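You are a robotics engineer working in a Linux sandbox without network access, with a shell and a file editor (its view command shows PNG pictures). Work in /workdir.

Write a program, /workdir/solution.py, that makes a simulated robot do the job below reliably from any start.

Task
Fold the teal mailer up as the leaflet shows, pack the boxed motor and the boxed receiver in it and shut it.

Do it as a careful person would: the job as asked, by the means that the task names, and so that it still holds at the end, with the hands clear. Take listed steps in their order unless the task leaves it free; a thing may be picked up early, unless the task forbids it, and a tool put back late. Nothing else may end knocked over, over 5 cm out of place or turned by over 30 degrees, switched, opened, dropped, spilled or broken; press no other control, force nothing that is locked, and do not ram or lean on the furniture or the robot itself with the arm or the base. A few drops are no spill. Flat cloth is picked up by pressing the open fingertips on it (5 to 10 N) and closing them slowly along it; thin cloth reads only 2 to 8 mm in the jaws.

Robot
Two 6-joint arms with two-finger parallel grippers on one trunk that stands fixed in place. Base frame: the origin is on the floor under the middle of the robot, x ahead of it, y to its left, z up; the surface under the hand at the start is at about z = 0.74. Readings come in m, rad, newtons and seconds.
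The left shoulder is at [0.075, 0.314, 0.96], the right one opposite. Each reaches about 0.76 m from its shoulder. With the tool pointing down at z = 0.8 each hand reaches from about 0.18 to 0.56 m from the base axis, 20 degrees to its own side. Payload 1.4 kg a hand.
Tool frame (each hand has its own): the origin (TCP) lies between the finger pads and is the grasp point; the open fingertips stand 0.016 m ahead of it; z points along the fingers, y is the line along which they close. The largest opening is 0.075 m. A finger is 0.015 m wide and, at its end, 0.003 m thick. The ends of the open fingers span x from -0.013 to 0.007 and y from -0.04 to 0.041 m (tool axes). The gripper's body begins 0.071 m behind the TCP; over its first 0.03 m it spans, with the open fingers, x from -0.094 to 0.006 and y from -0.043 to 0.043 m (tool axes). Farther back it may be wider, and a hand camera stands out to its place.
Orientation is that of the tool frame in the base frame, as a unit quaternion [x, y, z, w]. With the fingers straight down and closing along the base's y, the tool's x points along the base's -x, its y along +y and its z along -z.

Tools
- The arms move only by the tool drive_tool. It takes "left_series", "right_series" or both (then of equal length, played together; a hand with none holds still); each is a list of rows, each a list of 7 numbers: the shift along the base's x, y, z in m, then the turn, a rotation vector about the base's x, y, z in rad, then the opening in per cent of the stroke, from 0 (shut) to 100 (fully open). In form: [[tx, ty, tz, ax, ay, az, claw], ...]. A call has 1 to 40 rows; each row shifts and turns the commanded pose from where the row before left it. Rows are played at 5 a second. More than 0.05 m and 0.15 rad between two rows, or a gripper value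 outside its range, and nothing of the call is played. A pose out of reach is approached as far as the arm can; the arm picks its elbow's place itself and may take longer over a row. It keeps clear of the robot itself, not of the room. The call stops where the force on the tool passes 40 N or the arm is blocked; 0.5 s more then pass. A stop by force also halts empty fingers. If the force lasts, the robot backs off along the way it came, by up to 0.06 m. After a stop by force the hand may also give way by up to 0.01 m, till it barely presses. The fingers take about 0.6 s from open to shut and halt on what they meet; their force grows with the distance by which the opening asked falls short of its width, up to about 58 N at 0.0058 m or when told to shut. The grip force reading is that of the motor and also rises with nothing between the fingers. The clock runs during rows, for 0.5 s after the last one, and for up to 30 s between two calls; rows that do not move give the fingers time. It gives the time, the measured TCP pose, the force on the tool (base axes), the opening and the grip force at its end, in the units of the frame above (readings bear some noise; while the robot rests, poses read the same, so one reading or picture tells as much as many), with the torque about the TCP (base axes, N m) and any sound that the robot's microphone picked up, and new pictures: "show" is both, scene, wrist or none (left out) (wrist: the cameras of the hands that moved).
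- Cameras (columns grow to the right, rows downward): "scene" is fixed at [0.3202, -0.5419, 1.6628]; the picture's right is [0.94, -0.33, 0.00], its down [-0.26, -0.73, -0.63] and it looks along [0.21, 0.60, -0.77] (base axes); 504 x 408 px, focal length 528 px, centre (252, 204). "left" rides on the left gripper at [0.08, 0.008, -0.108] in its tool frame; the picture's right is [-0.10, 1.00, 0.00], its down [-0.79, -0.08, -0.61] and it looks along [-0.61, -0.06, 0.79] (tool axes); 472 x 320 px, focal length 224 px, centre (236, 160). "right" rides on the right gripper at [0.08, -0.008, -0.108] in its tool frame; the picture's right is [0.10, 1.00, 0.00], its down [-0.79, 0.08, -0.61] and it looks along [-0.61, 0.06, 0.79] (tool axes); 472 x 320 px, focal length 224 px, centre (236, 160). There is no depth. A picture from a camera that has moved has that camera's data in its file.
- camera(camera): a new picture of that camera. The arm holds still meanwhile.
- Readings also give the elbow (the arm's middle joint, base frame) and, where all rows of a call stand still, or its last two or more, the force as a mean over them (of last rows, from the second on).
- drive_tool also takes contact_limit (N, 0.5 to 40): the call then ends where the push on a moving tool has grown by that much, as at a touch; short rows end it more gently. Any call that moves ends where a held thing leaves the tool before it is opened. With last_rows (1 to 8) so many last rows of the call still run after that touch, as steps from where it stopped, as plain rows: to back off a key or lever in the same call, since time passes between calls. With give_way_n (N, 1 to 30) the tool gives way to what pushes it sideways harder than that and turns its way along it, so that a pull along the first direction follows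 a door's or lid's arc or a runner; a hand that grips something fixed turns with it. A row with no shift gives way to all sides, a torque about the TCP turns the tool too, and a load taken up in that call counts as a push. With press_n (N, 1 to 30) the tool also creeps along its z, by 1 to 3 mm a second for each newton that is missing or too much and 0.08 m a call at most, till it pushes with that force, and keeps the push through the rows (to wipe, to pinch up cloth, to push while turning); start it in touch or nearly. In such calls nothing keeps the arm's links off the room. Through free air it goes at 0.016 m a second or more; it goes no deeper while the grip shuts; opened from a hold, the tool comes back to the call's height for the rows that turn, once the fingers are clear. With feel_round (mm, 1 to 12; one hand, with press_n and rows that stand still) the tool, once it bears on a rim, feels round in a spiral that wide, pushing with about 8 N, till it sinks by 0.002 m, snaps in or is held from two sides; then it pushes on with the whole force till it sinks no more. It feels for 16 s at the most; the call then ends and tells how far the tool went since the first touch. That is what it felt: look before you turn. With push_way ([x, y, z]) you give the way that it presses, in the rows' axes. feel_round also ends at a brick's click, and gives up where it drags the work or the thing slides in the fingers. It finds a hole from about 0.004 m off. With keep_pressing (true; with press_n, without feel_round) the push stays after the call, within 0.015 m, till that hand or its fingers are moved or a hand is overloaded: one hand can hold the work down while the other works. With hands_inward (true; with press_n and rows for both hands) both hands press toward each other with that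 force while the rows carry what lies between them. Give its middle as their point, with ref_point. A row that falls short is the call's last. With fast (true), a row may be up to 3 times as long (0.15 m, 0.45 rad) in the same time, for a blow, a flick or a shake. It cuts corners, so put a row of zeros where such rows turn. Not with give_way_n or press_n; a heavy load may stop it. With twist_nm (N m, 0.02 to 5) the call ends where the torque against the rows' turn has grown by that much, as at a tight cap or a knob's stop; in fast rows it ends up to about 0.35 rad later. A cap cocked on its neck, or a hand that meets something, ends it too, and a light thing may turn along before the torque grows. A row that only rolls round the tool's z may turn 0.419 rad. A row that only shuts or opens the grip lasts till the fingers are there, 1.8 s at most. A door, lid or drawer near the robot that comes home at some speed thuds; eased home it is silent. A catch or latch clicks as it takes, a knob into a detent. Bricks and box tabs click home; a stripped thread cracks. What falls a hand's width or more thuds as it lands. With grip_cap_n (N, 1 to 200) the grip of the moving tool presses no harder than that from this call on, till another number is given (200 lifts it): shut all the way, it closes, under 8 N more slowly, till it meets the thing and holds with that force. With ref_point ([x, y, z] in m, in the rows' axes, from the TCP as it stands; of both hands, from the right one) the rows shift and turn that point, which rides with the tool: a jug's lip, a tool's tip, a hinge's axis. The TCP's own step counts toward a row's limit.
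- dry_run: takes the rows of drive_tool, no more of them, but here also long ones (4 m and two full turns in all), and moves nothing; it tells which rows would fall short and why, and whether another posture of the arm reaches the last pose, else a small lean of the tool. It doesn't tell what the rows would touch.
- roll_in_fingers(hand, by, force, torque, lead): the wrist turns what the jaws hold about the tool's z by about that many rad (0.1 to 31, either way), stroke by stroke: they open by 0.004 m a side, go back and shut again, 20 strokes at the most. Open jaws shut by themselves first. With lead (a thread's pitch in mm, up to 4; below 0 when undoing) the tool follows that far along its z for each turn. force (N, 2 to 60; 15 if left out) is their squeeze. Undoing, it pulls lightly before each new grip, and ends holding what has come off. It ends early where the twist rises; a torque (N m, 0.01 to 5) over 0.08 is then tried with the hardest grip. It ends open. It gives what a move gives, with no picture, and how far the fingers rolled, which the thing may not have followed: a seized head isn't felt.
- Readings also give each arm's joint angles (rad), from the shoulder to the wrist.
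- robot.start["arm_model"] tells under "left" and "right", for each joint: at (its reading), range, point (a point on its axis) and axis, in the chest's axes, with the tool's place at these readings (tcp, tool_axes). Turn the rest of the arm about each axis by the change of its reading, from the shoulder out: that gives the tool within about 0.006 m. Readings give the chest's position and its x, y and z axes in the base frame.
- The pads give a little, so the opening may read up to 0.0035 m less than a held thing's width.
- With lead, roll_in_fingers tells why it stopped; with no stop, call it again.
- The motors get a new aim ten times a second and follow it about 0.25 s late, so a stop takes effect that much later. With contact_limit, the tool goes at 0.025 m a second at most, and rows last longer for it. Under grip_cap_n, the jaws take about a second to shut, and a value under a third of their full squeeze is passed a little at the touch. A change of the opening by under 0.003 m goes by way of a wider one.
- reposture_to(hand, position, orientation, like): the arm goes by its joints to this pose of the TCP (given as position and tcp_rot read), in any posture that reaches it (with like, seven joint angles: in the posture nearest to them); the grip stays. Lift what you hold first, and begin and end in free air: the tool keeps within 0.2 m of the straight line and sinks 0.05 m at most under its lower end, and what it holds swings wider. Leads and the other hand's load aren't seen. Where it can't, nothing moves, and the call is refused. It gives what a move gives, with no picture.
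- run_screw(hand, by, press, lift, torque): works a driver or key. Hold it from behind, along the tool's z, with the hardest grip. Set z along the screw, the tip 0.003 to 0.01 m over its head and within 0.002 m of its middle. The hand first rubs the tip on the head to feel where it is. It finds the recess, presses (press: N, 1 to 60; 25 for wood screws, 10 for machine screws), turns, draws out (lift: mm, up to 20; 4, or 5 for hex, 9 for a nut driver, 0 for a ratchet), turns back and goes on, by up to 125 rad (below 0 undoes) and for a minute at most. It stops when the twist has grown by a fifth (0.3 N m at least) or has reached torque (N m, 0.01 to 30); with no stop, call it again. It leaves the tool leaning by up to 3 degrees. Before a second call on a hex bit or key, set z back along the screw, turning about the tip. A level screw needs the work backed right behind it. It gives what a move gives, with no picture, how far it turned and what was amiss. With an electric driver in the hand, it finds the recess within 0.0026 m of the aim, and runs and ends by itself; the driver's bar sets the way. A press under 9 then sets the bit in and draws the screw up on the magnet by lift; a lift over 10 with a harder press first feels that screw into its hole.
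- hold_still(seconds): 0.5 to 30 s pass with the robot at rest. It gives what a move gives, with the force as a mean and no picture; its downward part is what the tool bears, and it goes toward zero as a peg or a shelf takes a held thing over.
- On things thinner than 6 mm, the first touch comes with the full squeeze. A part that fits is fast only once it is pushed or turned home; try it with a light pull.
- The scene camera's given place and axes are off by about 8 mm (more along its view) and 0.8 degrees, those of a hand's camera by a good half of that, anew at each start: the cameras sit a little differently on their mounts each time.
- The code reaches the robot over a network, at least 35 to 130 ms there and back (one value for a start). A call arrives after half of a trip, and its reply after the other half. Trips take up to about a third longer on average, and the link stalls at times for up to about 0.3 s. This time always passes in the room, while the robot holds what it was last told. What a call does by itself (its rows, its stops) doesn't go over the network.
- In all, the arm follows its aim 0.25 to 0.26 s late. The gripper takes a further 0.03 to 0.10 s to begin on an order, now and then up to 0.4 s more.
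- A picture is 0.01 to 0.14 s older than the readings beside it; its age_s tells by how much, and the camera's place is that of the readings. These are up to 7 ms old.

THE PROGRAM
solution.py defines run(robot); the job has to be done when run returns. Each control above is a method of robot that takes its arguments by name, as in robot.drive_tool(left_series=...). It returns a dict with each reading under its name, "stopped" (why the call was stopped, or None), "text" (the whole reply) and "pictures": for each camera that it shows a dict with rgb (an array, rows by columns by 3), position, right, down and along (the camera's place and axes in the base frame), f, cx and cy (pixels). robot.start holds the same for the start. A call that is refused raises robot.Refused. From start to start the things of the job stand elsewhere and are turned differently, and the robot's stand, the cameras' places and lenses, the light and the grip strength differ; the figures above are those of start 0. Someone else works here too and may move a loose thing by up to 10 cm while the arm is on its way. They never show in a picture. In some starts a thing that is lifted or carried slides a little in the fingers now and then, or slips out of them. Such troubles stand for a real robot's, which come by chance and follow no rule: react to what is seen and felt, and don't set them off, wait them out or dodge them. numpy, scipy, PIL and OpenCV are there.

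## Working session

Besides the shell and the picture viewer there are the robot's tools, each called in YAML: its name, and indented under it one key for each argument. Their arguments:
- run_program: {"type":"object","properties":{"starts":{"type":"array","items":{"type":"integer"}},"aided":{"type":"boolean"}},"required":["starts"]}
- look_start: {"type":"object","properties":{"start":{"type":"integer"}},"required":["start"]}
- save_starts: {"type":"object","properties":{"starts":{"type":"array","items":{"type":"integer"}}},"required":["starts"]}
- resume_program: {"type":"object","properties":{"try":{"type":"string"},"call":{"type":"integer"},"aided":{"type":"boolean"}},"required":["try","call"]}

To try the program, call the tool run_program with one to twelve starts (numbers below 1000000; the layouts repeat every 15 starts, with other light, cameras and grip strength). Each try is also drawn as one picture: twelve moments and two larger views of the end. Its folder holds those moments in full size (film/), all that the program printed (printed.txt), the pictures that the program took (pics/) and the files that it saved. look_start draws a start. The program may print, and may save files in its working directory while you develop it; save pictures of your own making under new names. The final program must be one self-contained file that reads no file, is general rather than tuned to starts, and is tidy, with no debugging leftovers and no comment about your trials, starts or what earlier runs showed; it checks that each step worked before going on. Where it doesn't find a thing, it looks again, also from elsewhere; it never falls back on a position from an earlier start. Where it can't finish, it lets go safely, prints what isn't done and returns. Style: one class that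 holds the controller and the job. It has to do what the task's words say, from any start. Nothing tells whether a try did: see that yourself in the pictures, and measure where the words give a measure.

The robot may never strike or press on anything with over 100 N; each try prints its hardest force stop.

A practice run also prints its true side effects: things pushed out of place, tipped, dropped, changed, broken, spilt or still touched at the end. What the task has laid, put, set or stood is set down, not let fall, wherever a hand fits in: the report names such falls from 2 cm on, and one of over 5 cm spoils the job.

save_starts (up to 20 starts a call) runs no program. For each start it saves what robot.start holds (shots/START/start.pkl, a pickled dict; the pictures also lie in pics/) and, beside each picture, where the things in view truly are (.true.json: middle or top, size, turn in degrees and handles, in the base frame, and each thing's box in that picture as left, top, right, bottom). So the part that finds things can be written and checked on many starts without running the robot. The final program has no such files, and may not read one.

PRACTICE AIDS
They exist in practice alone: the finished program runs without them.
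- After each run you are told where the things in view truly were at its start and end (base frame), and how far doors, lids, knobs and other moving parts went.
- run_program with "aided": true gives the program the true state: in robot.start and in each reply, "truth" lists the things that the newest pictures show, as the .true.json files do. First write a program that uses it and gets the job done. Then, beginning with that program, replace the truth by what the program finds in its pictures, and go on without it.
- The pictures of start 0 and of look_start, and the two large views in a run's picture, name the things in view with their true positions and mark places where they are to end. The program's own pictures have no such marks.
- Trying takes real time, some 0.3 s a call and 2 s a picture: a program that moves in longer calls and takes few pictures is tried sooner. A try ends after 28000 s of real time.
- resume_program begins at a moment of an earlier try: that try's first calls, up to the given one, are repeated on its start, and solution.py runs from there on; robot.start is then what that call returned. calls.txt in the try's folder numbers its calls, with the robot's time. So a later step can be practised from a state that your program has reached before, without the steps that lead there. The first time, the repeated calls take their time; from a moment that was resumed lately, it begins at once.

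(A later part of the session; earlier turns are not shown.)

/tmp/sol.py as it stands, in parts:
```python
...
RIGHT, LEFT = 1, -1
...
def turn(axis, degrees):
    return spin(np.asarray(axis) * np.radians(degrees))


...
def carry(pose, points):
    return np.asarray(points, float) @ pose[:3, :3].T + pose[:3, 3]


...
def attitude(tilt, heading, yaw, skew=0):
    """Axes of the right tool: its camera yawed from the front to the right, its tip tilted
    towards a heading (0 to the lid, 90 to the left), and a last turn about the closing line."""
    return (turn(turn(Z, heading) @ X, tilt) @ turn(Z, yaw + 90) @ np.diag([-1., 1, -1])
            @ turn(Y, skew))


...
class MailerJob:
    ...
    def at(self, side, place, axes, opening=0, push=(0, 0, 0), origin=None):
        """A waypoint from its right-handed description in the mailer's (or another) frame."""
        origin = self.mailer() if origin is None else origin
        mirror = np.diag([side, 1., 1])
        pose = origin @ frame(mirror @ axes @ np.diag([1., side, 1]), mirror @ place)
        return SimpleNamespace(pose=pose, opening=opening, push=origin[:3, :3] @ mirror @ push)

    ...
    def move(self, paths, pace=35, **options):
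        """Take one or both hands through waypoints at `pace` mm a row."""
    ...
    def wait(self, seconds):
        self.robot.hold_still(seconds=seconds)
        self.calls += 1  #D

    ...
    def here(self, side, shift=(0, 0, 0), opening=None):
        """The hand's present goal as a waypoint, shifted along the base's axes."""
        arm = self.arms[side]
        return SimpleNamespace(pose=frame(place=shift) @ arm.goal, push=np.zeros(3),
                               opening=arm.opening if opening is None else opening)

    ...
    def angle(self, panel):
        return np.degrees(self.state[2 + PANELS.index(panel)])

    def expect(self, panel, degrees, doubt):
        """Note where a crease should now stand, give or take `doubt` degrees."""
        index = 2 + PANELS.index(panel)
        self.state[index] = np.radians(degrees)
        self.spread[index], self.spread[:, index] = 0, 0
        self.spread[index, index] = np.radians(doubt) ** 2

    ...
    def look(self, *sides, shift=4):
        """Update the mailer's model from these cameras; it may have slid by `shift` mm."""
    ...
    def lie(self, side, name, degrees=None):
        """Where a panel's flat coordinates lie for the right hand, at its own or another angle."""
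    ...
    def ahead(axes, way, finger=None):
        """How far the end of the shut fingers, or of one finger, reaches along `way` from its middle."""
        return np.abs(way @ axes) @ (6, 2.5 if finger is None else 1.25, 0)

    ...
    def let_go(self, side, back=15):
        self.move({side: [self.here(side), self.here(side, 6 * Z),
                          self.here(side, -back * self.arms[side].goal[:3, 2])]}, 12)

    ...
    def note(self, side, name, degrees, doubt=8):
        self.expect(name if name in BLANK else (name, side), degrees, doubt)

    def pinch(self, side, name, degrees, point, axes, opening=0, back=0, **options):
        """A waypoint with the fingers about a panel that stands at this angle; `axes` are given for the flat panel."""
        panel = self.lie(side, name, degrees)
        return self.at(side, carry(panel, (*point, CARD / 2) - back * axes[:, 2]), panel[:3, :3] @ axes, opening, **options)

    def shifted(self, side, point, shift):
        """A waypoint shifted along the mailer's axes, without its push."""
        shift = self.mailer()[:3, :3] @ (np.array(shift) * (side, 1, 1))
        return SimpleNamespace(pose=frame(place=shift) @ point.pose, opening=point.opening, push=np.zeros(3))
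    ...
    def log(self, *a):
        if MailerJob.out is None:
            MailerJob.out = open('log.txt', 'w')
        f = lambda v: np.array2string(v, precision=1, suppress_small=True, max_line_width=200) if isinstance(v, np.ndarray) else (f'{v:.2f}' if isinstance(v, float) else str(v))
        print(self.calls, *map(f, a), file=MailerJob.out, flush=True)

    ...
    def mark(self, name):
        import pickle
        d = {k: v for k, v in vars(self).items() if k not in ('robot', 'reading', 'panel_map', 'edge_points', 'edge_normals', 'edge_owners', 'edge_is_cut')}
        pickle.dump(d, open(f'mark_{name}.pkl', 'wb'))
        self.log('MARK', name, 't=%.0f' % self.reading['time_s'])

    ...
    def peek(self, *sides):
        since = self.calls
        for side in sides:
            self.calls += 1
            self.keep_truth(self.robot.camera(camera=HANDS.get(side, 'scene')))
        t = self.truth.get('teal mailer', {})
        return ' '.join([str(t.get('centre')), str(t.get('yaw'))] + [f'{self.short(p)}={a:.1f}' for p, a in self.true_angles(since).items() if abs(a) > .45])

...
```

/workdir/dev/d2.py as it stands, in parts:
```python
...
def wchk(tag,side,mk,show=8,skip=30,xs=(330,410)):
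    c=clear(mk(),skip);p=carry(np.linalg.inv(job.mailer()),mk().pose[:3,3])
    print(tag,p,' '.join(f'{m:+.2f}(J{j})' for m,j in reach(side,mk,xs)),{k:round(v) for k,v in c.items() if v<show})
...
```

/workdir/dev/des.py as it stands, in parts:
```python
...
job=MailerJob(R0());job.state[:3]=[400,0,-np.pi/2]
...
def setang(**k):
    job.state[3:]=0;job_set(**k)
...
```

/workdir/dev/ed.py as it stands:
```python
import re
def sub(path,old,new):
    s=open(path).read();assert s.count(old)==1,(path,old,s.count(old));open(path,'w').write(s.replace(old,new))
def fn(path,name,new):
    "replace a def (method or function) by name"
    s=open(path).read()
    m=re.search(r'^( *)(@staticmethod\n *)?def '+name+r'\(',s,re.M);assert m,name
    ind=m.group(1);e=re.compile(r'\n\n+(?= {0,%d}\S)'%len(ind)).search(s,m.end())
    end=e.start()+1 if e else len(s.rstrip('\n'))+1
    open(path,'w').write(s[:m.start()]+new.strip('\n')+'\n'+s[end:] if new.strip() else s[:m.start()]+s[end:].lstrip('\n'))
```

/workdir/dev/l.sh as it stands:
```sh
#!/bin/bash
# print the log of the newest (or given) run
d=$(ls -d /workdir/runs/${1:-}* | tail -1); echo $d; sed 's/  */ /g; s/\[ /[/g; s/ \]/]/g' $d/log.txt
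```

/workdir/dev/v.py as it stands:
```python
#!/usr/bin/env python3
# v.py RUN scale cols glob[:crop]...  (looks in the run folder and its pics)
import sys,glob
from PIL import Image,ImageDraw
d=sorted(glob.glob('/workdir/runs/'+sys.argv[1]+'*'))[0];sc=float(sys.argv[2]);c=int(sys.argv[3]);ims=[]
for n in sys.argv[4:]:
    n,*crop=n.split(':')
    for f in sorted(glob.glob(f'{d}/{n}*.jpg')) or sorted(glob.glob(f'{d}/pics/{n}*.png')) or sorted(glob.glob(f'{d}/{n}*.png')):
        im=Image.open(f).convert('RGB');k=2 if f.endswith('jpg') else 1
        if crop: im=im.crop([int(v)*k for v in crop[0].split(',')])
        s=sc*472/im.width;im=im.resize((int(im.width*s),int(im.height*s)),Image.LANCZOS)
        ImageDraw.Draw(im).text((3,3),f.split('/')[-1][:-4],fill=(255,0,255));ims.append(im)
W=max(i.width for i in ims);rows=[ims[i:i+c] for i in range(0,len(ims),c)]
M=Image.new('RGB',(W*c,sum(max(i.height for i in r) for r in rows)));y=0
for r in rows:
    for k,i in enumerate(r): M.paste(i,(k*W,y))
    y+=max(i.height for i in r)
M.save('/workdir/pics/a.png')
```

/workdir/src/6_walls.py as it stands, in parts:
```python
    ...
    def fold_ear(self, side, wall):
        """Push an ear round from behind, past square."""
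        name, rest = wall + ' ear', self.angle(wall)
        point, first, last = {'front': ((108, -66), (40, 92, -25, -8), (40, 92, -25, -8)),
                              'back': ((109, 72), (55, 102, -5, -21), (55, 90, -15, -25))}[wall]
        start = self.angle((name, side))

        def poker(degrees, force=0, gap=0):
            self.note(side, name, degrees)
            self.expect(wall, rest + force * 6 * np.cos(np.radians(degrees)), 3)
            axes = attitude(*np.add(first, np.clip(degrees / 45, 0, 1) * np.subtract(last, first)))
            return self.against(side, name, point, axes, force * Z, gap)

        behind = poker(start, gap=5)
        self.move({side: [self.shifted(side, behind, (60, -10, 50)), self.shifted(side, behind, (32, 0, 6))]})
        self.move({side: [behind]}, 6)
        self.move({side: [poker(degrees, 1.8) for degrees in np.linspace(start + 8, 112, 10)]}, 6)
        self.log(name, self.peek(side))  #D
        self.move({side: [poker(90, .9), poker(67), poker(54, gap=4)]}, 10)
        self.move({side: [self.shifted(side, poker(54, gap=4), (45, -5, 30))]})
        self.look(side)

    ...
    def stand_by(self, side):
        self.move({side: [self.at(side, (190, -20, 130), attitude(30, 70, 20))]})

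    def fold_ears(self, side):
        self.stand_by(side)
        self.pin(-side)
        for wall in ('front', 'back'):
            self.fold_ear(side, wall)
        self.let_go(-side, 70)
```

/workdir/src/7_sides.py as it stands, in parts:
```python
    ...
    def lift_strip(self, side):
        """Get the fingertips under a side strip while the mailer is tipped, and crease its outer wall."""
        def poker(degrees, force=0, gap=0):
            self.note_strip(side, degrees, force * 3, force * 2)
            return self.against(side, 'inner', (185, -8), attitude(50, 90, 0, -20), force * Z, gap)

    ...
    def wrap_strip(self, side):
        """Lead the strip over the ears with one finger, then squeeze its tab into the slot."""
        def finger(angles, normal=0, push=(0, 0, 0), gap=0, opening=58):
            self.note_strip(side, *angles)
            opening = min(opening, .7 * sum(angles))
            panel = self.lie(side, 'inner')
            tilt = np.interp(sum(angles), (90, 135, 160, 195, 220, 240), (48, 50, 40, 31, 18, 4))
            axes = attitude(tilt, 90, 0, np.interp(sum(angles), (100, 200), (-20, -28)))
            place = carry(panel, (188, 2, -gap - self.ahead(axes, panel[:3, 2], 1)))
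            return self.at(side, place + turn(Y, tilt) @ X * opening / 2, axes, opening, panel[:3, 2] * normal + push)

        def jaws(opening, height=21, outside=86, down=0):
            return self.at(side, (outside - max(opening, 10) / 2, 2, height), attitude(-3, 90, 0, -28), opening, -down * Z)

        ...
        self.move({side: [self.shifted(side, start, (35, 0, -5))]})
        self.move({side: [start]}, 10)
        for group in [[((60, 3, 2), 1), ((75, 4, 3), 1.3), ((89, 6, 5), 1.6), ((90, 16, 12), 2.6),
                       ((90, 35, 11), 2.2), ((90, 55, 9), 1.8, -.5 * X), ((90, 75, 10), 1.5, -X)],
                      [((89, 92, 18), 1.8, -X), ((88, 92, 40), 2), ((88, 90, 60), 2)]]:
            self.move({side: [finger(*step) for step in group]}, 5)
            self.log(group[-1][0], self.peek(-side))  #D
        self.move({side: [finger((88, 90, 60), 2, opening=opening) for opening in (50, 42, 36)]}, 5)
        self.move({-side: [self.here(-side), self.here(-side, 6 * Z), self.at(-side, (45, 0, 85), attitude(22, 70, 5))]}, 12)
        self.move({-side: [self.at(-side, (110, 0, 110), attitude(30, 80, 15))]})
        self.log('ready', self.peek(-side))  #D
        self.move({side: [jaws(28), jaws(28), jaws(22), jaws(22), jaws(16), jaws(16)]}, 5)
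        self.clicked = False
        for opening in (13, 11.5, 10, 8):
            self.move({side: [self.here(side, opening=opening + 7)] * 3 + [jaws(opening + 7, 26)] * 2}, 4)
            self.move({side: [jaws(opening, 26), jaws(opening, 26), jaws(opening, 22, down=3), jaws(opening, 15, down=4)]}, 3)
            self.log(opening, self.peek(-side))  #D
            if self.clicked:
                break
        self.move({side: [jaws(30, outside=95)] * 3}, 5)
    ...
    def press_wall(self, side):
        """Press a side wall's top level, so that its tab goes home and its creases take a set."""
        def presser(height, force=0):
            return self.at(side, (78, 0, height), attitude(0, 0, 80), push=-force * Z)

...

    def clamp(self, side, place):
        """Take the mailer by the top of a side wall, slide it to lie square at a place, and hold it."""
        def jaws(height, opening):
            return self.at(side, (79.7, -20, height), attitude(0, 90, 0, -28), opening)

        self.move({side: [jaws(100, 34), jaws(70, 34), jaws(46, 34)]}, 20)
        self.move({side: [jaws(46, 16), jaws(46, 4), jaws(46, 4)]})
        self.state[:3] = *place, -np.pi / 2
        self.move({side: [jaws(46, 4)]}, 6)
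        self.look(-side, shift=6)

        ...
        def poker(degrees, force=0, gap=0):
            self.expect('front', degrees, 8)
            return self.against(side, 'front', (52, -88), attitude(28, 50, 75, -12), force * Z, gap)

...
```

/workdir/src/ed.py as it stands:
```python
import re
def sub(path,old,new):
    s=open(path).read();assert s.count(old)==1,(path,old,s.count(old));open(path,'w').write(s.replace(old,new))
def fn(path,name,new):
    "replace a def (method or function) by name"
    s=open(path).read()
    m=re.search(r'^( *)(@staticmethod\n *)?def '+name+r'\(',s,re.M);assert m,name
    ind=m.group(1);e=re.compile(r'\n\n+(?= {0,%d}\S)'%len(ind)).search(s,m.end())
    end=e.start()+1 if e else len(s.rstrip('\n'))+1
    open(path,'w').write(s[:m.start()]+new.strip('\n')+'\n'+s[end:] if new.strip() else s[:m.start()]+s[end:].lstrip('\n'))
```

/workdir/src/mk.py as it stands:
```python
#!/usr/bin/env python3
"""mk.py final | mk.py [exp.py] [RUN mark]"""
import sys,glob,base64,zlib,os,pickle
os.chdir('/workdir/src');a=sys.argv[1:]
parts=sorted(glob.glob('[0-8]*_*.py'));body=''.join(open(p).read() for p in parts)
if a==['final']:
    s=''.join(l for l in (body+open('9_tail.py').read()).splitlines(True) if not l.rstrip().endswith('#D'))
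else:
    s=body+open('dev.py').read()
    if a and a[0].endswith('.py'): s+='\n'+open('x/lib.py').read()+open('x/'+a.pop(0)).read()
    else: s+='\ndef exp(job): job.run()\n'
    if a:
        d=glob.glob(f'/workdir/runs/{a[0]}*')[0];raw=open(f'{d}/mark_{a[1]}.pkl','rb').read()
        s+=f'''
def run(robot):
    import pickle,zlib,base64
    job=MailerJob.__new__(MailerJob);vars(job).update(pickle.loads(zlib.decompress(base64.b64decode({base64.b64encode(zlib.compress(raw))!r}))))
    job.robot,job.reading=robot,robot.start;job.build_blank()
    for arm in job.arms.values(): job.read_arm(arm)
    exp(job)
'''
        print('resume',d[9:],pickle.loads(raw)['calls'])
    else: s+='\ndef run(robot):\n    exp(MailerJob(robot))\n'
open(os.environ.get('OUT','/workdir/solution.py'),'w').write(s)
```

```bash
cd /workdir/dev
cat > g4.py <<'E'
from d2 import *
B=dict(front=80,back=92,lid=3,fe=90,be=90,Lo=36)
def finger(a,y,k):
    setang(**B,Ro=a[0],Rt=a[1],Ri=a[2]);panel=job.lie(1,'inner');op=min(58,.7*sum(a))
    tilt = np.interp(sum(a), (90, 135, 160, 195, 220, 240), (48, 50, 40, 31, 18, 4))
    axes = attitude(tilt, 90, 0, np.interp(sum(a), (100, 200), (-20, k)))
    place = carry(panel, (188, y, - job.ahead(axes, panel[:3, 2], 1)))
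    return job.at(1, place + turn(Y, tilt) @ X * op/2, axes, op,panel[:3,2]*2)
S=[(34,1,1),(60,3,2),(90,16,12),(90,35,11),(90,55,9),(90,75,10),(89,92,18),(88,92,40),(88,90,60)]
for y,k in [(-18,-32)]:
    for a in S: wchk(str(a),1,lambda:finger(a,y,k),skip=4,xs=(380,410),show=12)
setang(**B,Ro=89,Rt=80,Ri=99)
for y,k in [(-12,-32),(-8,-34),(-14,-28)]:
  for op,h in [(28,21),(12,26),(12,10)]:
    wchk(f'jaws {y} {k}',1,lambda:job.at(1,(86-op/2,y,h),attitude(-3,90,0,k),op),skip=4,xs=(380,410),show=12)
setang(**B,Ro=89,Rt=90,Ri=89)
for g in [(12,0,80),(20,45,80),(15,30,80)]: wchk(f'press {g}',1,lambda:job.at(1,(78,-15,61),attitude(*g)),skip=4,xs=(380,410),show=12)
for y,k in [(-20,-28),(-20,-35),(-15,-40)]: wchk(f'clamp {y} {k}',1,lambda:job.at(1,(79.7,y,46),attitude(0,90,0,k),10),skip=4,xs=(380,410),show=12)
E
time python3 g4.py
```

```text
(34, 1, 1) [179.4 -18.   49.6] +0.24(J3) +0.37(J3) {'Ri': -1}
(60, 3, 2) [150.5 -18.   75.7] +0.23(J3) +0.36(J3) {'Ri': -1}
(90, 16, 12) [ 84.5 -18.   81.1] +0.19(J3) +0.31(J3) {'Ri': 4}
(90, 35, 11) [ 71.5 -18.   73.4] +0.15(J3) +0.28(J3) {'Rfe': 11, 'Ro': 8, 'Rt': 10, 'Ri': 5}
(90, 55, 9) [ 64.1 -18.   64.8] +0.17(J3) +0.29(J3) {'tuck': 10, 'Rfe': 6, 'Ro': 3, 'Rt': 10, 'Ri': 5}
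(90, 75, 10) [ 59.6 -18.   51.4] +0.18(J3) +0.30(J3) {'lid': 7, 'tuck': 1, 'Rfe': 3, 'Rw': 9, 'Ro': 0, 'Ri': 5}
(89, 92, 18) [ 62.5 -18.   35.3] +0.19(J3) +0.30(J3) {'lid': 3, 'tuck': -1, 'Rfe': 8, 'Rw': 6, 'Ro': 4, 'Ri': 5}
(88, 92, 40) [ 71.8 -18.   26.5] +0.27(J3) +0.38(J3) {'lid': 0, 'tuck': 0, 'Rw': 1, 'Ri': 4}
(88, 90, 60) [ 82.1 -18.   23.4] +0.39(J3) +0.49(J3) {'front': 8, 'lid': 1, 'tuck': 4, 'Rw': 5, 'Ri': 4}
jaws -12 -32 [ 72. -12.  21.] +0.55(J3) +0.65(J3) {'front': 9, 'lid': -1, 'tuck': 1, 'Rfe': 4, 'Rbe': 8, 'Rw': -1, 'Ro': -1, 'Rt': -1, 'Ri': 6}
jaws -12 -32 [ 80. -12.  26.] +0.53(J3) +0.63(J3) {'lid': -1, 'tuck': -1, 'Rfe': 2, 'Rbe': 8, 'Rw': -1, 'Ro': -1, 'Rt': -1, 'Ri': 0}
jaws -12 -32 [ 80. -12.  10.] +0.52(J3) +0.62(J3) {'table': 11, 'floor': 8, 'front': 4, 'lid': -1, 'tuck': 7, 'Rfe': 1, 'Rbe': 5, 'Rw': -1, 'Ro': -1, 'Rt': -1, 'Ri': -1}
jaws -8 -34 [72. -8. 21.] +0.53(J3) +0.63(J3) {'front': 11, 'lid': -1, 'tuck': 1, 'Rfe': 4, 'Rbe': 5, 'Rw': -1, 'Ro': -1, 'Rt': -1, 'Ri': 6}
jaws -8 -34 [80. -8. 26.] +0.51(J3) +0.61(J3) {'lid': -1, 'tuck': -1, 'Rfe': 2, 'Rbe': 5, 'Rw': -1, 'Ro': -1, 'Rt': -1, 'Ri': 0}
jaws -8 -34 [80. -8. 10.] +0.50(J3) +0.60(J3) {'table': 11, 'floor': 8, 'front': 5, 'lid': -1, 'tuck': 7, 'Rfe': 1, 'Rbe': 3, 'Rw': -1, 'Ro': -1, 'Rt': -1, 'Ri': -1}
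jaws -14 -28 [ 72. -14.  21.] +0.61(J3) +0.71(J3) {'front': 11, 'lid': -1, 'tuck': -1, 'Rfe': 4, 'Rbe': 8, 'Rw': -1, 'Ro': -1, 'Rt': -1, 'Ri': 6}
jaws -14 -28 [ 80. -14.  26.] +0.59(J3) +0.69(J3) {'lid': -1, 'tuck': -1, 'Rfe': 2, 'Rbe': 8, 'Rw': -1, 'Ro': -1, 'Rt': -1, 'Ri': 0}
jaws -14 -28 [ 80. -14.  10.] +0.57(J3) +0.68(J3) {'table': 12, 'floor': 9, 'front': 6, 'lid': -1, 'tuck': 3, 'Rfe': 1, 'Rbe': 5, 'Rw': -1, 'Ro': -1, 'Rt': -1, 'Ri': -1}
press (12, 0, 80) [ 78. -15.  61.] +0.88(J3) +0.87(J4) {'lid': 3, 'tuck': 1, 'Ro': 5, 'Rt': 5, 'Ri': 5}
press (20, 45, 80) [ 78. -15.  61.] +0.63(J3) +0.74(J3) {'tuck': 5, 'Rfe': 11, 'Ro': 4, 'Rt': 3, 'Ri': 5}
press (15, 30, 80) [ 78. -15.  61.] +0.74(J3) +0.86(J3) {'tuck': 2, 'Rfe': 12, 'Ro': 5, 'Rt': 4, 'Ri': 5}
clamp -20 -28 [ 79.7 -20.   46. ] +0.55(J3) +0.65(J3) {'lid': -1, 'tuck': -1, 'Rfe': 3, 'Rw': 3, 'Ro': -1, 'Rt': -1, 'Ri': 1}
clamp -20 -35 [ 79.7 -20.   46. ] +0.44(J3) +0.53(J3) {'lid': 11, 'tuck': 6, 'Rfe': 3, 'Ro': -1, 'Rt': -1, 'Ri': 1}
clamp -15 -40 [ 79.7 -15.   46. ] +0.38(J3) +0.47(J3) {'tuck': 11, 'Rfe': 3, 'Ro': -1, 'Rt': -1, 'Ri': 1}
real	0m4.813s
user	0m4.592s
sys	0m0.196s
```

```bash
cd /workdir/src; cat > /tmp/e.py <<'E'
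import sys;sys.path.insert(0,'/workdir/src')
from ed import *
sub('6_walls.py','"""Push an ear round from behind, past square."""','"""Fold an ear nearly flat and hold it there, so that it springs back to square."""')
sub('6_walls.py',"""np.linspace(start + 8, 112, 10)]}, 6)
        self.log(name, self.peek(side))  #D
        self.move({side: [poker(90, .9), poker(67), poker(54, gap=4)]}, 10)
        self.move({side: [self.shifted(side, poker(54, gap=4), (45, -5, 30))]})
""","""np.linspace(start + 8, 152, 12)]}, 6)
        self.log(name, self.peek(side))  #D
        self.wait(10)
        self.move({side: [poker(130, 1.1), poker(108, .5), poker(90), poker(82, gap=6)]}, 10)
        self.move({side: [self.shifted(side, poker(82, gap=6), (45, -5, 30))]})
        self.note(side, name, 88)
""")
sub('7_sides.py',"(-20, -28)))","(-20, -32)))")
sub('7_sides.py',"(188, 2, -gap","(188, -17, -gap")
sub('7_sides.py',"/ 2, 2, height), attitude(-3, 90, 0, -28)","/ 2, -12, height), attitude(-3, 90, 0, -32)")
s=open('7_sides.py').read()
a=s.index("        self.move({-side: [self.here(-side), self.here(-side, 6 * Z)");b=s.index("        self.move({side: [jaws(28), jaws(28)")
s=s[:a]+s[b:]
a=s.index("    def clamp(")
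s=s[:a].rstrip()+'''

    def hold_back_wall(self, side):
        """Take the back wall by an ear, stand it upright and press the ear down on the floor."""
        def grip(degrees, opening=0, back=0, down=0):
            self.expect('back', degrees, 3)
            return self.pinch(side, 'back ear', 90, (105, 73), axes, opening, back, push=-down * Z)

        rest = self.angle('back')
        self.expect('back', 90, 3)
        axes = self.lie(side, 'back ear', 90)[:3, :3].T @ attitude(45, 0, 0)
        self.move({side: [grip(rest, 30, 90), grip(rest, 30, 45)]})
        self.move({side: [grip(rest, 30), grip(rest, 12), grip(rest, 0), grip(rest, 0)]}, 10)
        self.move({side: [grip(degrees, down=5) for degrees in np.linspace(rest, 91, 5)] + [grip(91, down=18)]}, 6)
        self.note(side, 'back ear', 90, 4)

    def clamp(self, side):
        """Hold the mailer by the top of a finished side wall."""
        def jaws(height, opening, down=0):
            return self.at(side, (79.7, -18, height), attitude(0, 90, 0, -35), opening, -down * Z)

        self.move({side: [jaws(105, 34), jaws(70, 34), jaws(44, 34)]}, 20)
        self.move({side: [jaws(44, 16), jaws(44, 4), jaws(44, 4), jaws(44, 4, 6)]})

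    def release(self, side, back=60):
        self.move({side: [self.here(side)]})
        self.move({side: [self.here(side, opening=30)] * 3}, 12)
        self.move({side: [self.here(side, -back * self.arms[side].goal[:3, 2])]}, 15)
'''
s=s.replace("(78, 0, height), attitude(0, 0, 80)","(78, -15, height), attitude(22, 40, 80)")
open('7_sides.py','w').write(s)
E
python3 /tmp/e.py
cat > x/a.py <<'E'
def exp(j):
    j.verbose=False
    j.fold_ears(RIGHT);j.fold_ears(LEFT);j.mark('ears')
    j.lift_strip(RIGHT);j.let_go(LEFT,110);j.lift_strip(LEFT);j.let_go(RIGHT,110);j.stand_by(RIGHT);j.look(RIGHT,LEFT,shift=6);j.mark('lifted');j.verbose=True
    j.hold_back_wall(LEFT);j.look(RIGHT,shift=6);j.mark('held');j.verbose=False
    j.wrap_strip(RIGHT);j.look(RIGHT);j.press_wall(RIGHT);j.stand_by(RIGHT);j.release(LEFT);j.stand_by(LEFT);j.look(RIGHT,LEFT);j.mark('right')
    j.clamp(RIGHT);j.look(LEFT);j.wrap_strip(LEFT);j.look(LEFT);j.press_wall(LEFT);j.stand_by(LEFT);j.release(RIGHT);j.stand_by(RIGHT);j.look(RIGHT,LEFT);j.mark('sides')
E
./mk.py a.py 071 creased; python3 ../dev/sim.py
```

```text
resume runs/071_start11 111
177 ['run:1352', 'exp:1344', 'wrap_strip:1075'] GAP 7@4/10
178 ['run:1352', 'exp:1344', 'wrap_strip:1078'] GAP 10@4/6
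179 ['run:1352', 'exp:1344', 'wrap_strip:1079'] GAP 11@0/8
180 ['run:1352', 'exp:1344', 'wrap_strip:1078'] GAP 11@6/8
182 ['run:1352', 'exp:1344', 'wrap_strip:1078'] GAP 11@6/8
188 ['run:1352', 'exp:1344', 'press_wall:1093'] AIMGAP 13@12/18
189 ['run:1352', 'exp:1344', 'press_wall:1094'] AIMGAP 19@0/7
191 ['run:1352', 'exp:1344', 'press_wall:1097'] AIMGAP 14@6/8
203 ['run:1352', 'exp:1345', 'wrap_strip:1074'] AIMGAP 19@2/3
204 ['run:1352', 'exp:1345', 'wrap_strip:1075'] GAP -13@4/10 AIMGAP -15@4/10
205 ['run:1352', 'exp:1345', 'wrap_strip:1078'] GAP -10@4/6 AIMGAP -6@4/6
206 ['run:1352', 'exp:1345', 'wrap_strip:1079'] GAP -8@0/8 AIMGAP -2@0/8
207 ['run:1352', 'exp:1345', 'wrap_strip:1078'] GAP -9@6/8 AIMGAP -6@6/8
208 ['run:1352', 'exp:1345', 'wrap_strip:1079'] GAP -8@0/8 AIMGAP -1@0/8
209 ['run:1352', 'exp:1345', 'wrap_strip:1078'] GAP -9@6/8 AIMGAP -5@6/8
210 ['run:1352', 'exp:1345', 'wrap_strip:1079'] GAP -7@0/8 AIMGAP -0@0/8
211 ['run:1352', 'exp:1345', 'wrap_strip:1078'] GAP -8@6/8 AIMGAP -4@6/8
212 ['run:1352', 'exp:1345', 'wrap_strip:1079'] GAP -5@0/7 AIMGAP -0@2/7
213 ['run:1352', 'exp:1345', 'wrap_strip:1083'] GAP -5@3/4 AIMGAP -3@3/4
214 ['run:1352', 'exp:1345', 'wrap_strip:1085'] GAP -6@0/8 AIMGAP 2@0/8
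215 ['run:1352', 'exp:1345', 'press_wall:1093'] GAP 2@6/18 AIMGAP -6@8/18
216 ['run:1352', 'exp:1345', 'press_wall:1094'] GAP 10@6/7 AIMGAP 16@4/7
218 ['run:1352', 'exp:1345', 'press_wall:1097'] GAP 10@0/8 AIMGAP 3@7/8
219 ['run:1352', 'exp:1345', 'stand_by:1015'] AIMGAP 18@0/12
ok t=298
```

```bash
cd /workdir/src; cat > /tmp/e.py <<'E'
import sys;sys.path.insert(0,'/workdir/src')
from ed import *
sub('7_sides.py',"(79.7, -18, height), attitude(0, 90, 0, -35)","(79.7, -6 - (height - 46) * 1.2, height), attitude(3, 90, 0, -52)")
sub('7_sides.py',"[jaws(105, 34), jaws(70, 34), jaws(44, 34)]","[jaws(100, 34), jaws(70, 34), jaws(46, 34)]")
sub('7_sides.py',"[jaws(44, 16), jaws(44, 4), jaws(44, 4), jaws(44, 4, 6)]","[jaws(46, 16), jaws(46, 4), jaws(46, 4), jaws(46, 4, 6)]")
sub('7_sides.py',"attitude(-3, 90, 0, -32)","attitude(-1, 90, 0, -32)")
sub('7_sides.py',"attitude(45, 0, 0)","attitude(2, 90, 0, -47)")
sub('7_sides.py',"attitude(22, 40, 80)","attitude(22, 55, 70)")
E
python3 /tmp/e.py; ./mk.py a.py 071 creased; python3 ../dev/sim.py
```

```text
resume runs/071_start11 111
204 ['run:1352', 'exp:1345', 'wrap_strip:1075'] GAP 9@4/9 AIMGAP 12@4/9
205 ['run:1352', 'exp:1345', 'wrap_strip:1078'] AIMGAP 21@4/6
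215 ['run:1352', 'exp:1345', 'press_wall:1093'] AIMGAP 18@12/17
218 ['run:1352', 'exp:1345', 'press_wall:1097'] AIMGAP 17@6/8
ok t=297
```

resume_program:
  try: "runs/071_start11"
  call: 111
  aided: true

```text
start 11: the program crashed; ended at 474 s after 113 calls; force stops 0; side effects: none; picture: runs/082_start11/film.png
truly, at the start (base frame, m): teal mailer middle [0.485, -0.05, 0.741], turned -88.0 degrees; boxed motor middle [0.521, 0.229, 0.75], turned -107.0 degrees; teal mailer inside top [0.489, -0.05, 0.743], turned -88.0 degrees; boxed receiver middle [0.601, -0.247, 0.748], turned -136.0 degrees; stubby aerial middle [0.418, 0.51, 0.761], turned -90.0 degrees; pink drone battery middle [0.42, 0.42, 0.753], turned -93.0 degrees; red thumb nut middle [0.416, -0.503, 0.747], turned -90.0 degrees; red thumb nut middle [0.416, -0.555, 0.747], turned -90.0 degrees; purple thumb nut middle [0.418, 0.563, 0.748], turned -90.0 degrees; guard post middle [0.49, -0.515, 0.784], turned -90.0 degrees; guard post middle [0.49, -0.56, 0.784], turned -90.0 degrees; brass spacer block middle [0.416, -0.635, 0.746], turned -87.0 degrees; guard post middle [0.49, -0.605, 0.784], turned -90.0 degrees; yellow push-on propeller middle [0.548, 0.408, 0.748], turned -39.0 degrees; red push-on propeller middle [0.548, 0.533, 0.748], turned -70.0 degrees; top plate middle [0.418, 0.725, 0.746], turned -88.0 degrees
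truly, at the end (base frame, m): teal mailer middle [0.494, -0.069, 0.741], turned -95.0 degrees; boxed motor middle [0.521, 0.229, 0.75], turned -107.0 degrees; teal mailer inside top [0.498, -0.069, 0.743], turned -95.0 degrees; boxed receiver middle [0.601, -0.247, 0.748], turned -136.0 degrees; teal mailer right wall top middle [0.487, -0.149, 0.799], turned to 82.1 degrees (shut 90.0, open 0.0); teal mailer right front ear middle [0.449, -0.145, 0.774], turned to 89.1 degrees (shut 90.0, open 0.0); teal mailer right outer wall middle [0.487, -0.152, 0.77], turned to 89.4 degrees (shut 90.0, open 0.0); teal mailer right lid wing middle [0.544, -0.166, 0.84], turned to -1.3 degrees (shut 90.0, open 0.0); teal mailer right inner wall middle [0.487, -0.145, 0.772], turned to 97.1 degrees (shut 90.0, open 0.0); teal mailer left inner wall middle [0.509, 0.086, 0.798], turned to 0.9 degrees (shut 90.0, open 0.0); teal mailer right back ear middle [0.518, -0.152, 0.772], turned to 89.2 degrees (shut 90.0, open 0.0); teal mailer left lid wing middle [0.561, 0.018, 0.84], turned to 0.0 degrees (shut 90.0, open 0.0); teal mailer left wall top middle [0.506, 0.062, 0.778], turned to 0.8 degrees (shut 90.0, open 0.0); teal mailer front wall middle [0.438, -0.064, 0.767], turned to 65.4 degrees (shut 90.0, open 0.0); teal mailer tuck flap middle [0.557, -0.075, 0.908], turned to -0.9 degrees (shut 90.0, open 0.0); teal mailer lid middle [0.552, -0.074, 0.84], turned to 7.5 degrees (shut 90.0, open 0.0)
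truly, parts that move: teal mailer right front ear turns from 90 (shut) to 0 (open) degrees: 0 at the start, -0.5 to 148.6 on the way, 89.1 at the end; teal mailer front wall turns from 90 (shut) to 0 (open) degrees: 55.2 at the start, 55.2 to 134.5 on the way, 65.4 at the end; teal mailer left lid wing turns from 90 (shut) to 0 (open) degrees: 0.1 at the start, 0 to 0.1 on the way, 0 at the end; teal mailer left back ear turns from 90 (shut) to 0 (open) degrees: 0 at the start, 0 to 147.8 on the way, 87.9 at the end; teal mailer left wall top turns from 90 (shut) to 0 (open) degrees: -0 at the start, -0 to 7 on the way, 0.8 at the end; teal mailer right outer wall turns from 90 (shut) to 0 (open) degrees: 0.3 at the start, 0.1 to 90.4 on the way, 89.4 at the end; teal mailer left inner wall turns from 90 (shut) to 0 (open) degrees: -0 at the start, -0 to 6.2 on the way, 0.9 at the end; teal mailer left outer wall turns from 90 (shut) to 0 (open) degrees: 0.4 at the start, 0.1 to 87 on the way, 37.2 at the end
Traceback (most recent call last):
  File "solution.py", line 1352, in run
    exp(job)
    ~~~^^^^^
  File "solution.py", line 1344, in exp
    j.wrap_strip(RIGHT);j.look(RIGHT);j.press_wall(RIGHT);j.stand_by(RIGHT);j.release(LEFT);j.stand_by(LEFT);j.look(RIGHT,LEFT);j.mark('right')
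                                                                                                             ~~~~~~^^^^^^^^^^^^
  File "solution.py", line 636, in look
    assert fit.share > .4  #D
           ^^^^^^^^^^^^^^
AssertionError
```

```bash
cd /workdir; dev/l.sh | cut -c1-230
```

```text
/workdir/runs/082_start11
118 front ear [0.408, -0.017, 0.741] -89.0 front=65.2 back=45.2 lid=7.7 Rfe=147.3 Rbe=20.7 Lfe=-0.5
122 LOOK [1] 0.91/132 [408. -2.6] -86.6 d [-1.2 1.8] front=66(65) back=45(45) lid=8(8) Rfe=92(88) Rbe=21(21)
126 back ear [0.408, -0.017, 0.741] -89.0 front=65.4 back=30.3 lid=7.7 Rfe=88.3 Rbe=142.9
130 LOOK [1] 0.90/144 [407. -2.9] -86.1 d [-0.9 -0.3] front=65(65) back=38(38) lid=8(8) Rfe=88(88) Rbe=88(86)
138 front ear [0.408, -0.017, 0.741] -89.0 front=59.0 back=38.3 lid=7.7 Rfe=88.3 Rbe=85.4 Lfe=161.0
142 LOOK [-1] 0.89/129 [406.9 -3.] -86.9 d [-0.2 -0.1] front=64~3(64) back=38(38) lid=8(8) Rfe=88(88) Rbe=85(85) Lfe=103(99)
146 back ear [0.408, -0.017, 0.741] -89.0 front=64.2 back=28.1 lid=7.7 Rfe=88.3 Rbe=85.4 Lfe=98.5 Lbe=146.3
150 LOOK [-1] 0.85/150 [406.4 -2.7] -87.3 d [-0.4 0.3] front=64~3(64) back=37(38) lid=8(8) Rfe=88(88) Rbe=85(85) Lfe=103 Lbe=91(88)
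151 MARK ears t=320
157 under [0.42, -0.017, 0.771] -89.0 front=65.1 back=40.2 lid=7.2 tuck=0.5 Rbe=85.4 Lbe=87.8
161 pinned [0.41, -0.015, 0.741] -87.0 front=65.1 back=40.5 lid=7.2 Rfe=88.2 Rbe=85.4 Ro=7.5 Rt=4.1 Ri=3.7 Lfe=98.4 Lbe=87.8 Lo=0.8
163 raised [0.409, -0.015, 0.741] -87.0 front=65.1 back=40.5 lid=7.2 Rfe=88.2 Rbe=86.1 Ro=86.0 Rt=7.2 Ri=6.4 Lfe=98.4 Lbe=87.8 Lo=0.8
167 LOOK [1, -1] 0.73/256 [406.2 -1.9] -85.0 d [-0.3 0.8] front=66(65) back=40(40) lid=7(7) Rfe=88(88) Rbe=86(86) Ro=40(40) Ri=3~3(1) Lfe=98(98) Lbe=88(88)
174 under [0.421, -0.014, 0.771] -87.0 front=65.2 back=40.9 lid=6.8 Rfe=88.2 Rbe=85.4 Ro=39.3 Rt=1.2 Lbe=87.8 Lo=0.5
178 pinned [0.41, -0.016, 0.741] -89.0 front=65.3 back=40.9 lid=6.8 Rfe=88.2 Rbe=85.4 Ro=38.7 Rt=1.2 Lfe=98.4 Lbe=87.7 Lo=6.7 Lt=3.5 Li=3.0
180 raised [0.41, -0.016, 0.741] -89.0 front=65.3 back=40.9 lid=6.8 Rfe=88.2 Rbe=85.4 Ro=38.7 Rt=1.2 Lfe=98.4 Lbe=87.7 Lo=87.0 Lt=7.0 Li=6.2
184 LOOK [-1, 1] 0.61/272 [408.5 -2.] -86.4 d [2.3 -0.1] front=66(65) back=41(41) lid=7(7) Rfe=88(88) Rbe=85(85) Ro=39(39) Ri=3~3 Lfe=98(98) Lbe=88(88) Lo=40(41) Lt=3~3(1) Li=3~3(1)
188 LOOK [1, -1] 0.76/465 [409.5 -1.8] -86.7 d [1. 0.1] front=66 back=41 lid=7 Rfe=88(88) Rbe=86(85) Ro=39(39) Lfe=98(98) Lbe=88(88) Lo=41(41)
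188 MARK lifted t=398
189 l [80.4 51.1 86.7] e [-0.7 -0.4 2.7] F [0.2 -0.3 0.5] w30
190 l [80.3 48.9 37.3] e [0.3 -0.9 -1.8] F [0.2 -0.1 1.2] w2
191 l [84.3 12. 20.2] e [4.3 -7. -9.3] F [1. -1.9 -15.1] w2
192 LOOK [1] 0.89/196 [414.3 4.5] -83.6 d [4.8 6.4] front=65(65) back=90(90) lid=7(7) Rfe=89 Rbe=86 Ro=39 Lfe=98(98) Lbe=87~4(86) Lo=40(40)
192 MARK held t=411
196 (90, 75, 10) [0.409, -0.011, 0.742] -89.0 Rfe=90.0 Rbe=90.0 Rw=-1.4 Ro=90.4 Rt=73.9 Ri=11.3 Lfe=98.3 Lbe=89.8 Lo=40.2 Lt=1.2 Li=1.3
198 (88, 90, 60) [0.411, -0.012, 0.742] -88.0 Rfe=89.0 Rbe=89.3 Rw=-1.4 Ro=89.3 Rt=98.8 Ri=46.2 Lfe=98.3 Lbe=88.2 Lo=40.2 Lt=1.2 Li=1.3
200 r [79.6 -10.7 22.6] e [1.6 1.3 1.6] F [-0.3 0.1 -0.3] w16 stopped in row 9 (right hand): the held thing left the tool; the commanded pose is now the measured one GAP 29
204 13 [0.412, -0.012, 0.742] -88.0 front=65.4 Rfe=89.3 Rbe=89.4 Ro=89.8 Rt=70.5 Ri=107.4 Lfe=98.3 Lbe=88.3 Lo=40.1 Lt=1.2 Li=1.3
206 r [82.3 -20.9 4.9] e [2.1 -8.9 -10.1] F [0.6 -1. 1.4] w12 heard: click GAP 33
207 11.50 [0.412, -0.011, 0.742] -87.0 front=65.4 Rfe=89.2 Rbe=89.4 Ro=89.6 Rt=82.0 Ri=98.0 Lfe=98.3 Lbe=88.0 Lo=40.1 Lt=1.2 Li=1.2
209 open [0.412, -0.011, 0.742] -87.0 back=90.5 Rfe=89.2 Rbe=89.4 Ro=89.5 Rt=81.9 Ri=97.3 Lfe=98.3 Lbe=88.0 Lo=40.1 Lt=1.2 Li=1.2
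211 LOOK [1] 0.84/103 [415. 3.6] -84.3 d [0.7 -1.] front=65 back=90 lid=7 Rfe=89(89) Rbe=89(89) Ro=88(90) Rt=82~4(82) Ri=97~4(97) Lfe=98(98) Lbe=84(87) Lo=40(40)
214 pressed [0.417, -0.01, 0.741] -84.0 Rfe=89.5 Rbe=89.5 Rw=-1.4 Ro=90.1 Rt=82.0 Ri=97.3 Lfe=98.2 Lbe=85.3 Lo=40.1 Lt=1.2 Li=1.2
217 free [0.417, -0.01, 0.741] -84.0 Rfe=89.2 Rbe=89.3 Rw=-1.4 Ro=89.5 Rt=82.0 Ri=97.2 Lfe=98.2 Lbe=85.4 Lo=40.1 Lt=1.2 Li=1.2
224 LOOK [1, -1] 0.04/330 [414.2 4.] -83.7 d [-0.8 0.4] front=65(65) back=90 lid=8(8) Rfe=89(89) Rbe=89(89) Ro=89~8(89) Rt=82~4(82) Ri=97~4(97) Lfe=98 Lbe=84 Lo=40
```

```bash
cd /workdir; ls runs/082*/pics/*.png | tail -9 | tr '\n' ' '; python3 dev/v.py 082 1.0 3 $(ls runs/082*/pics/*.png | tail -6 | xargs -n1 basename | sed 's/.png//')
```

```text
runs/082_start11/pics/240_left.png runs/082_start11/pics/247_left.png runs/082_start11/pics/250_left.png runs/082_start11/pics/252_left.png runs/082_start11/pics/254_right.png runs/082_start11/pics/257_left.png runs/082_start11/pics/261_left.png runs/082_start11/pics/267_right.png runs/082_start11/pics/268_left.png 
```

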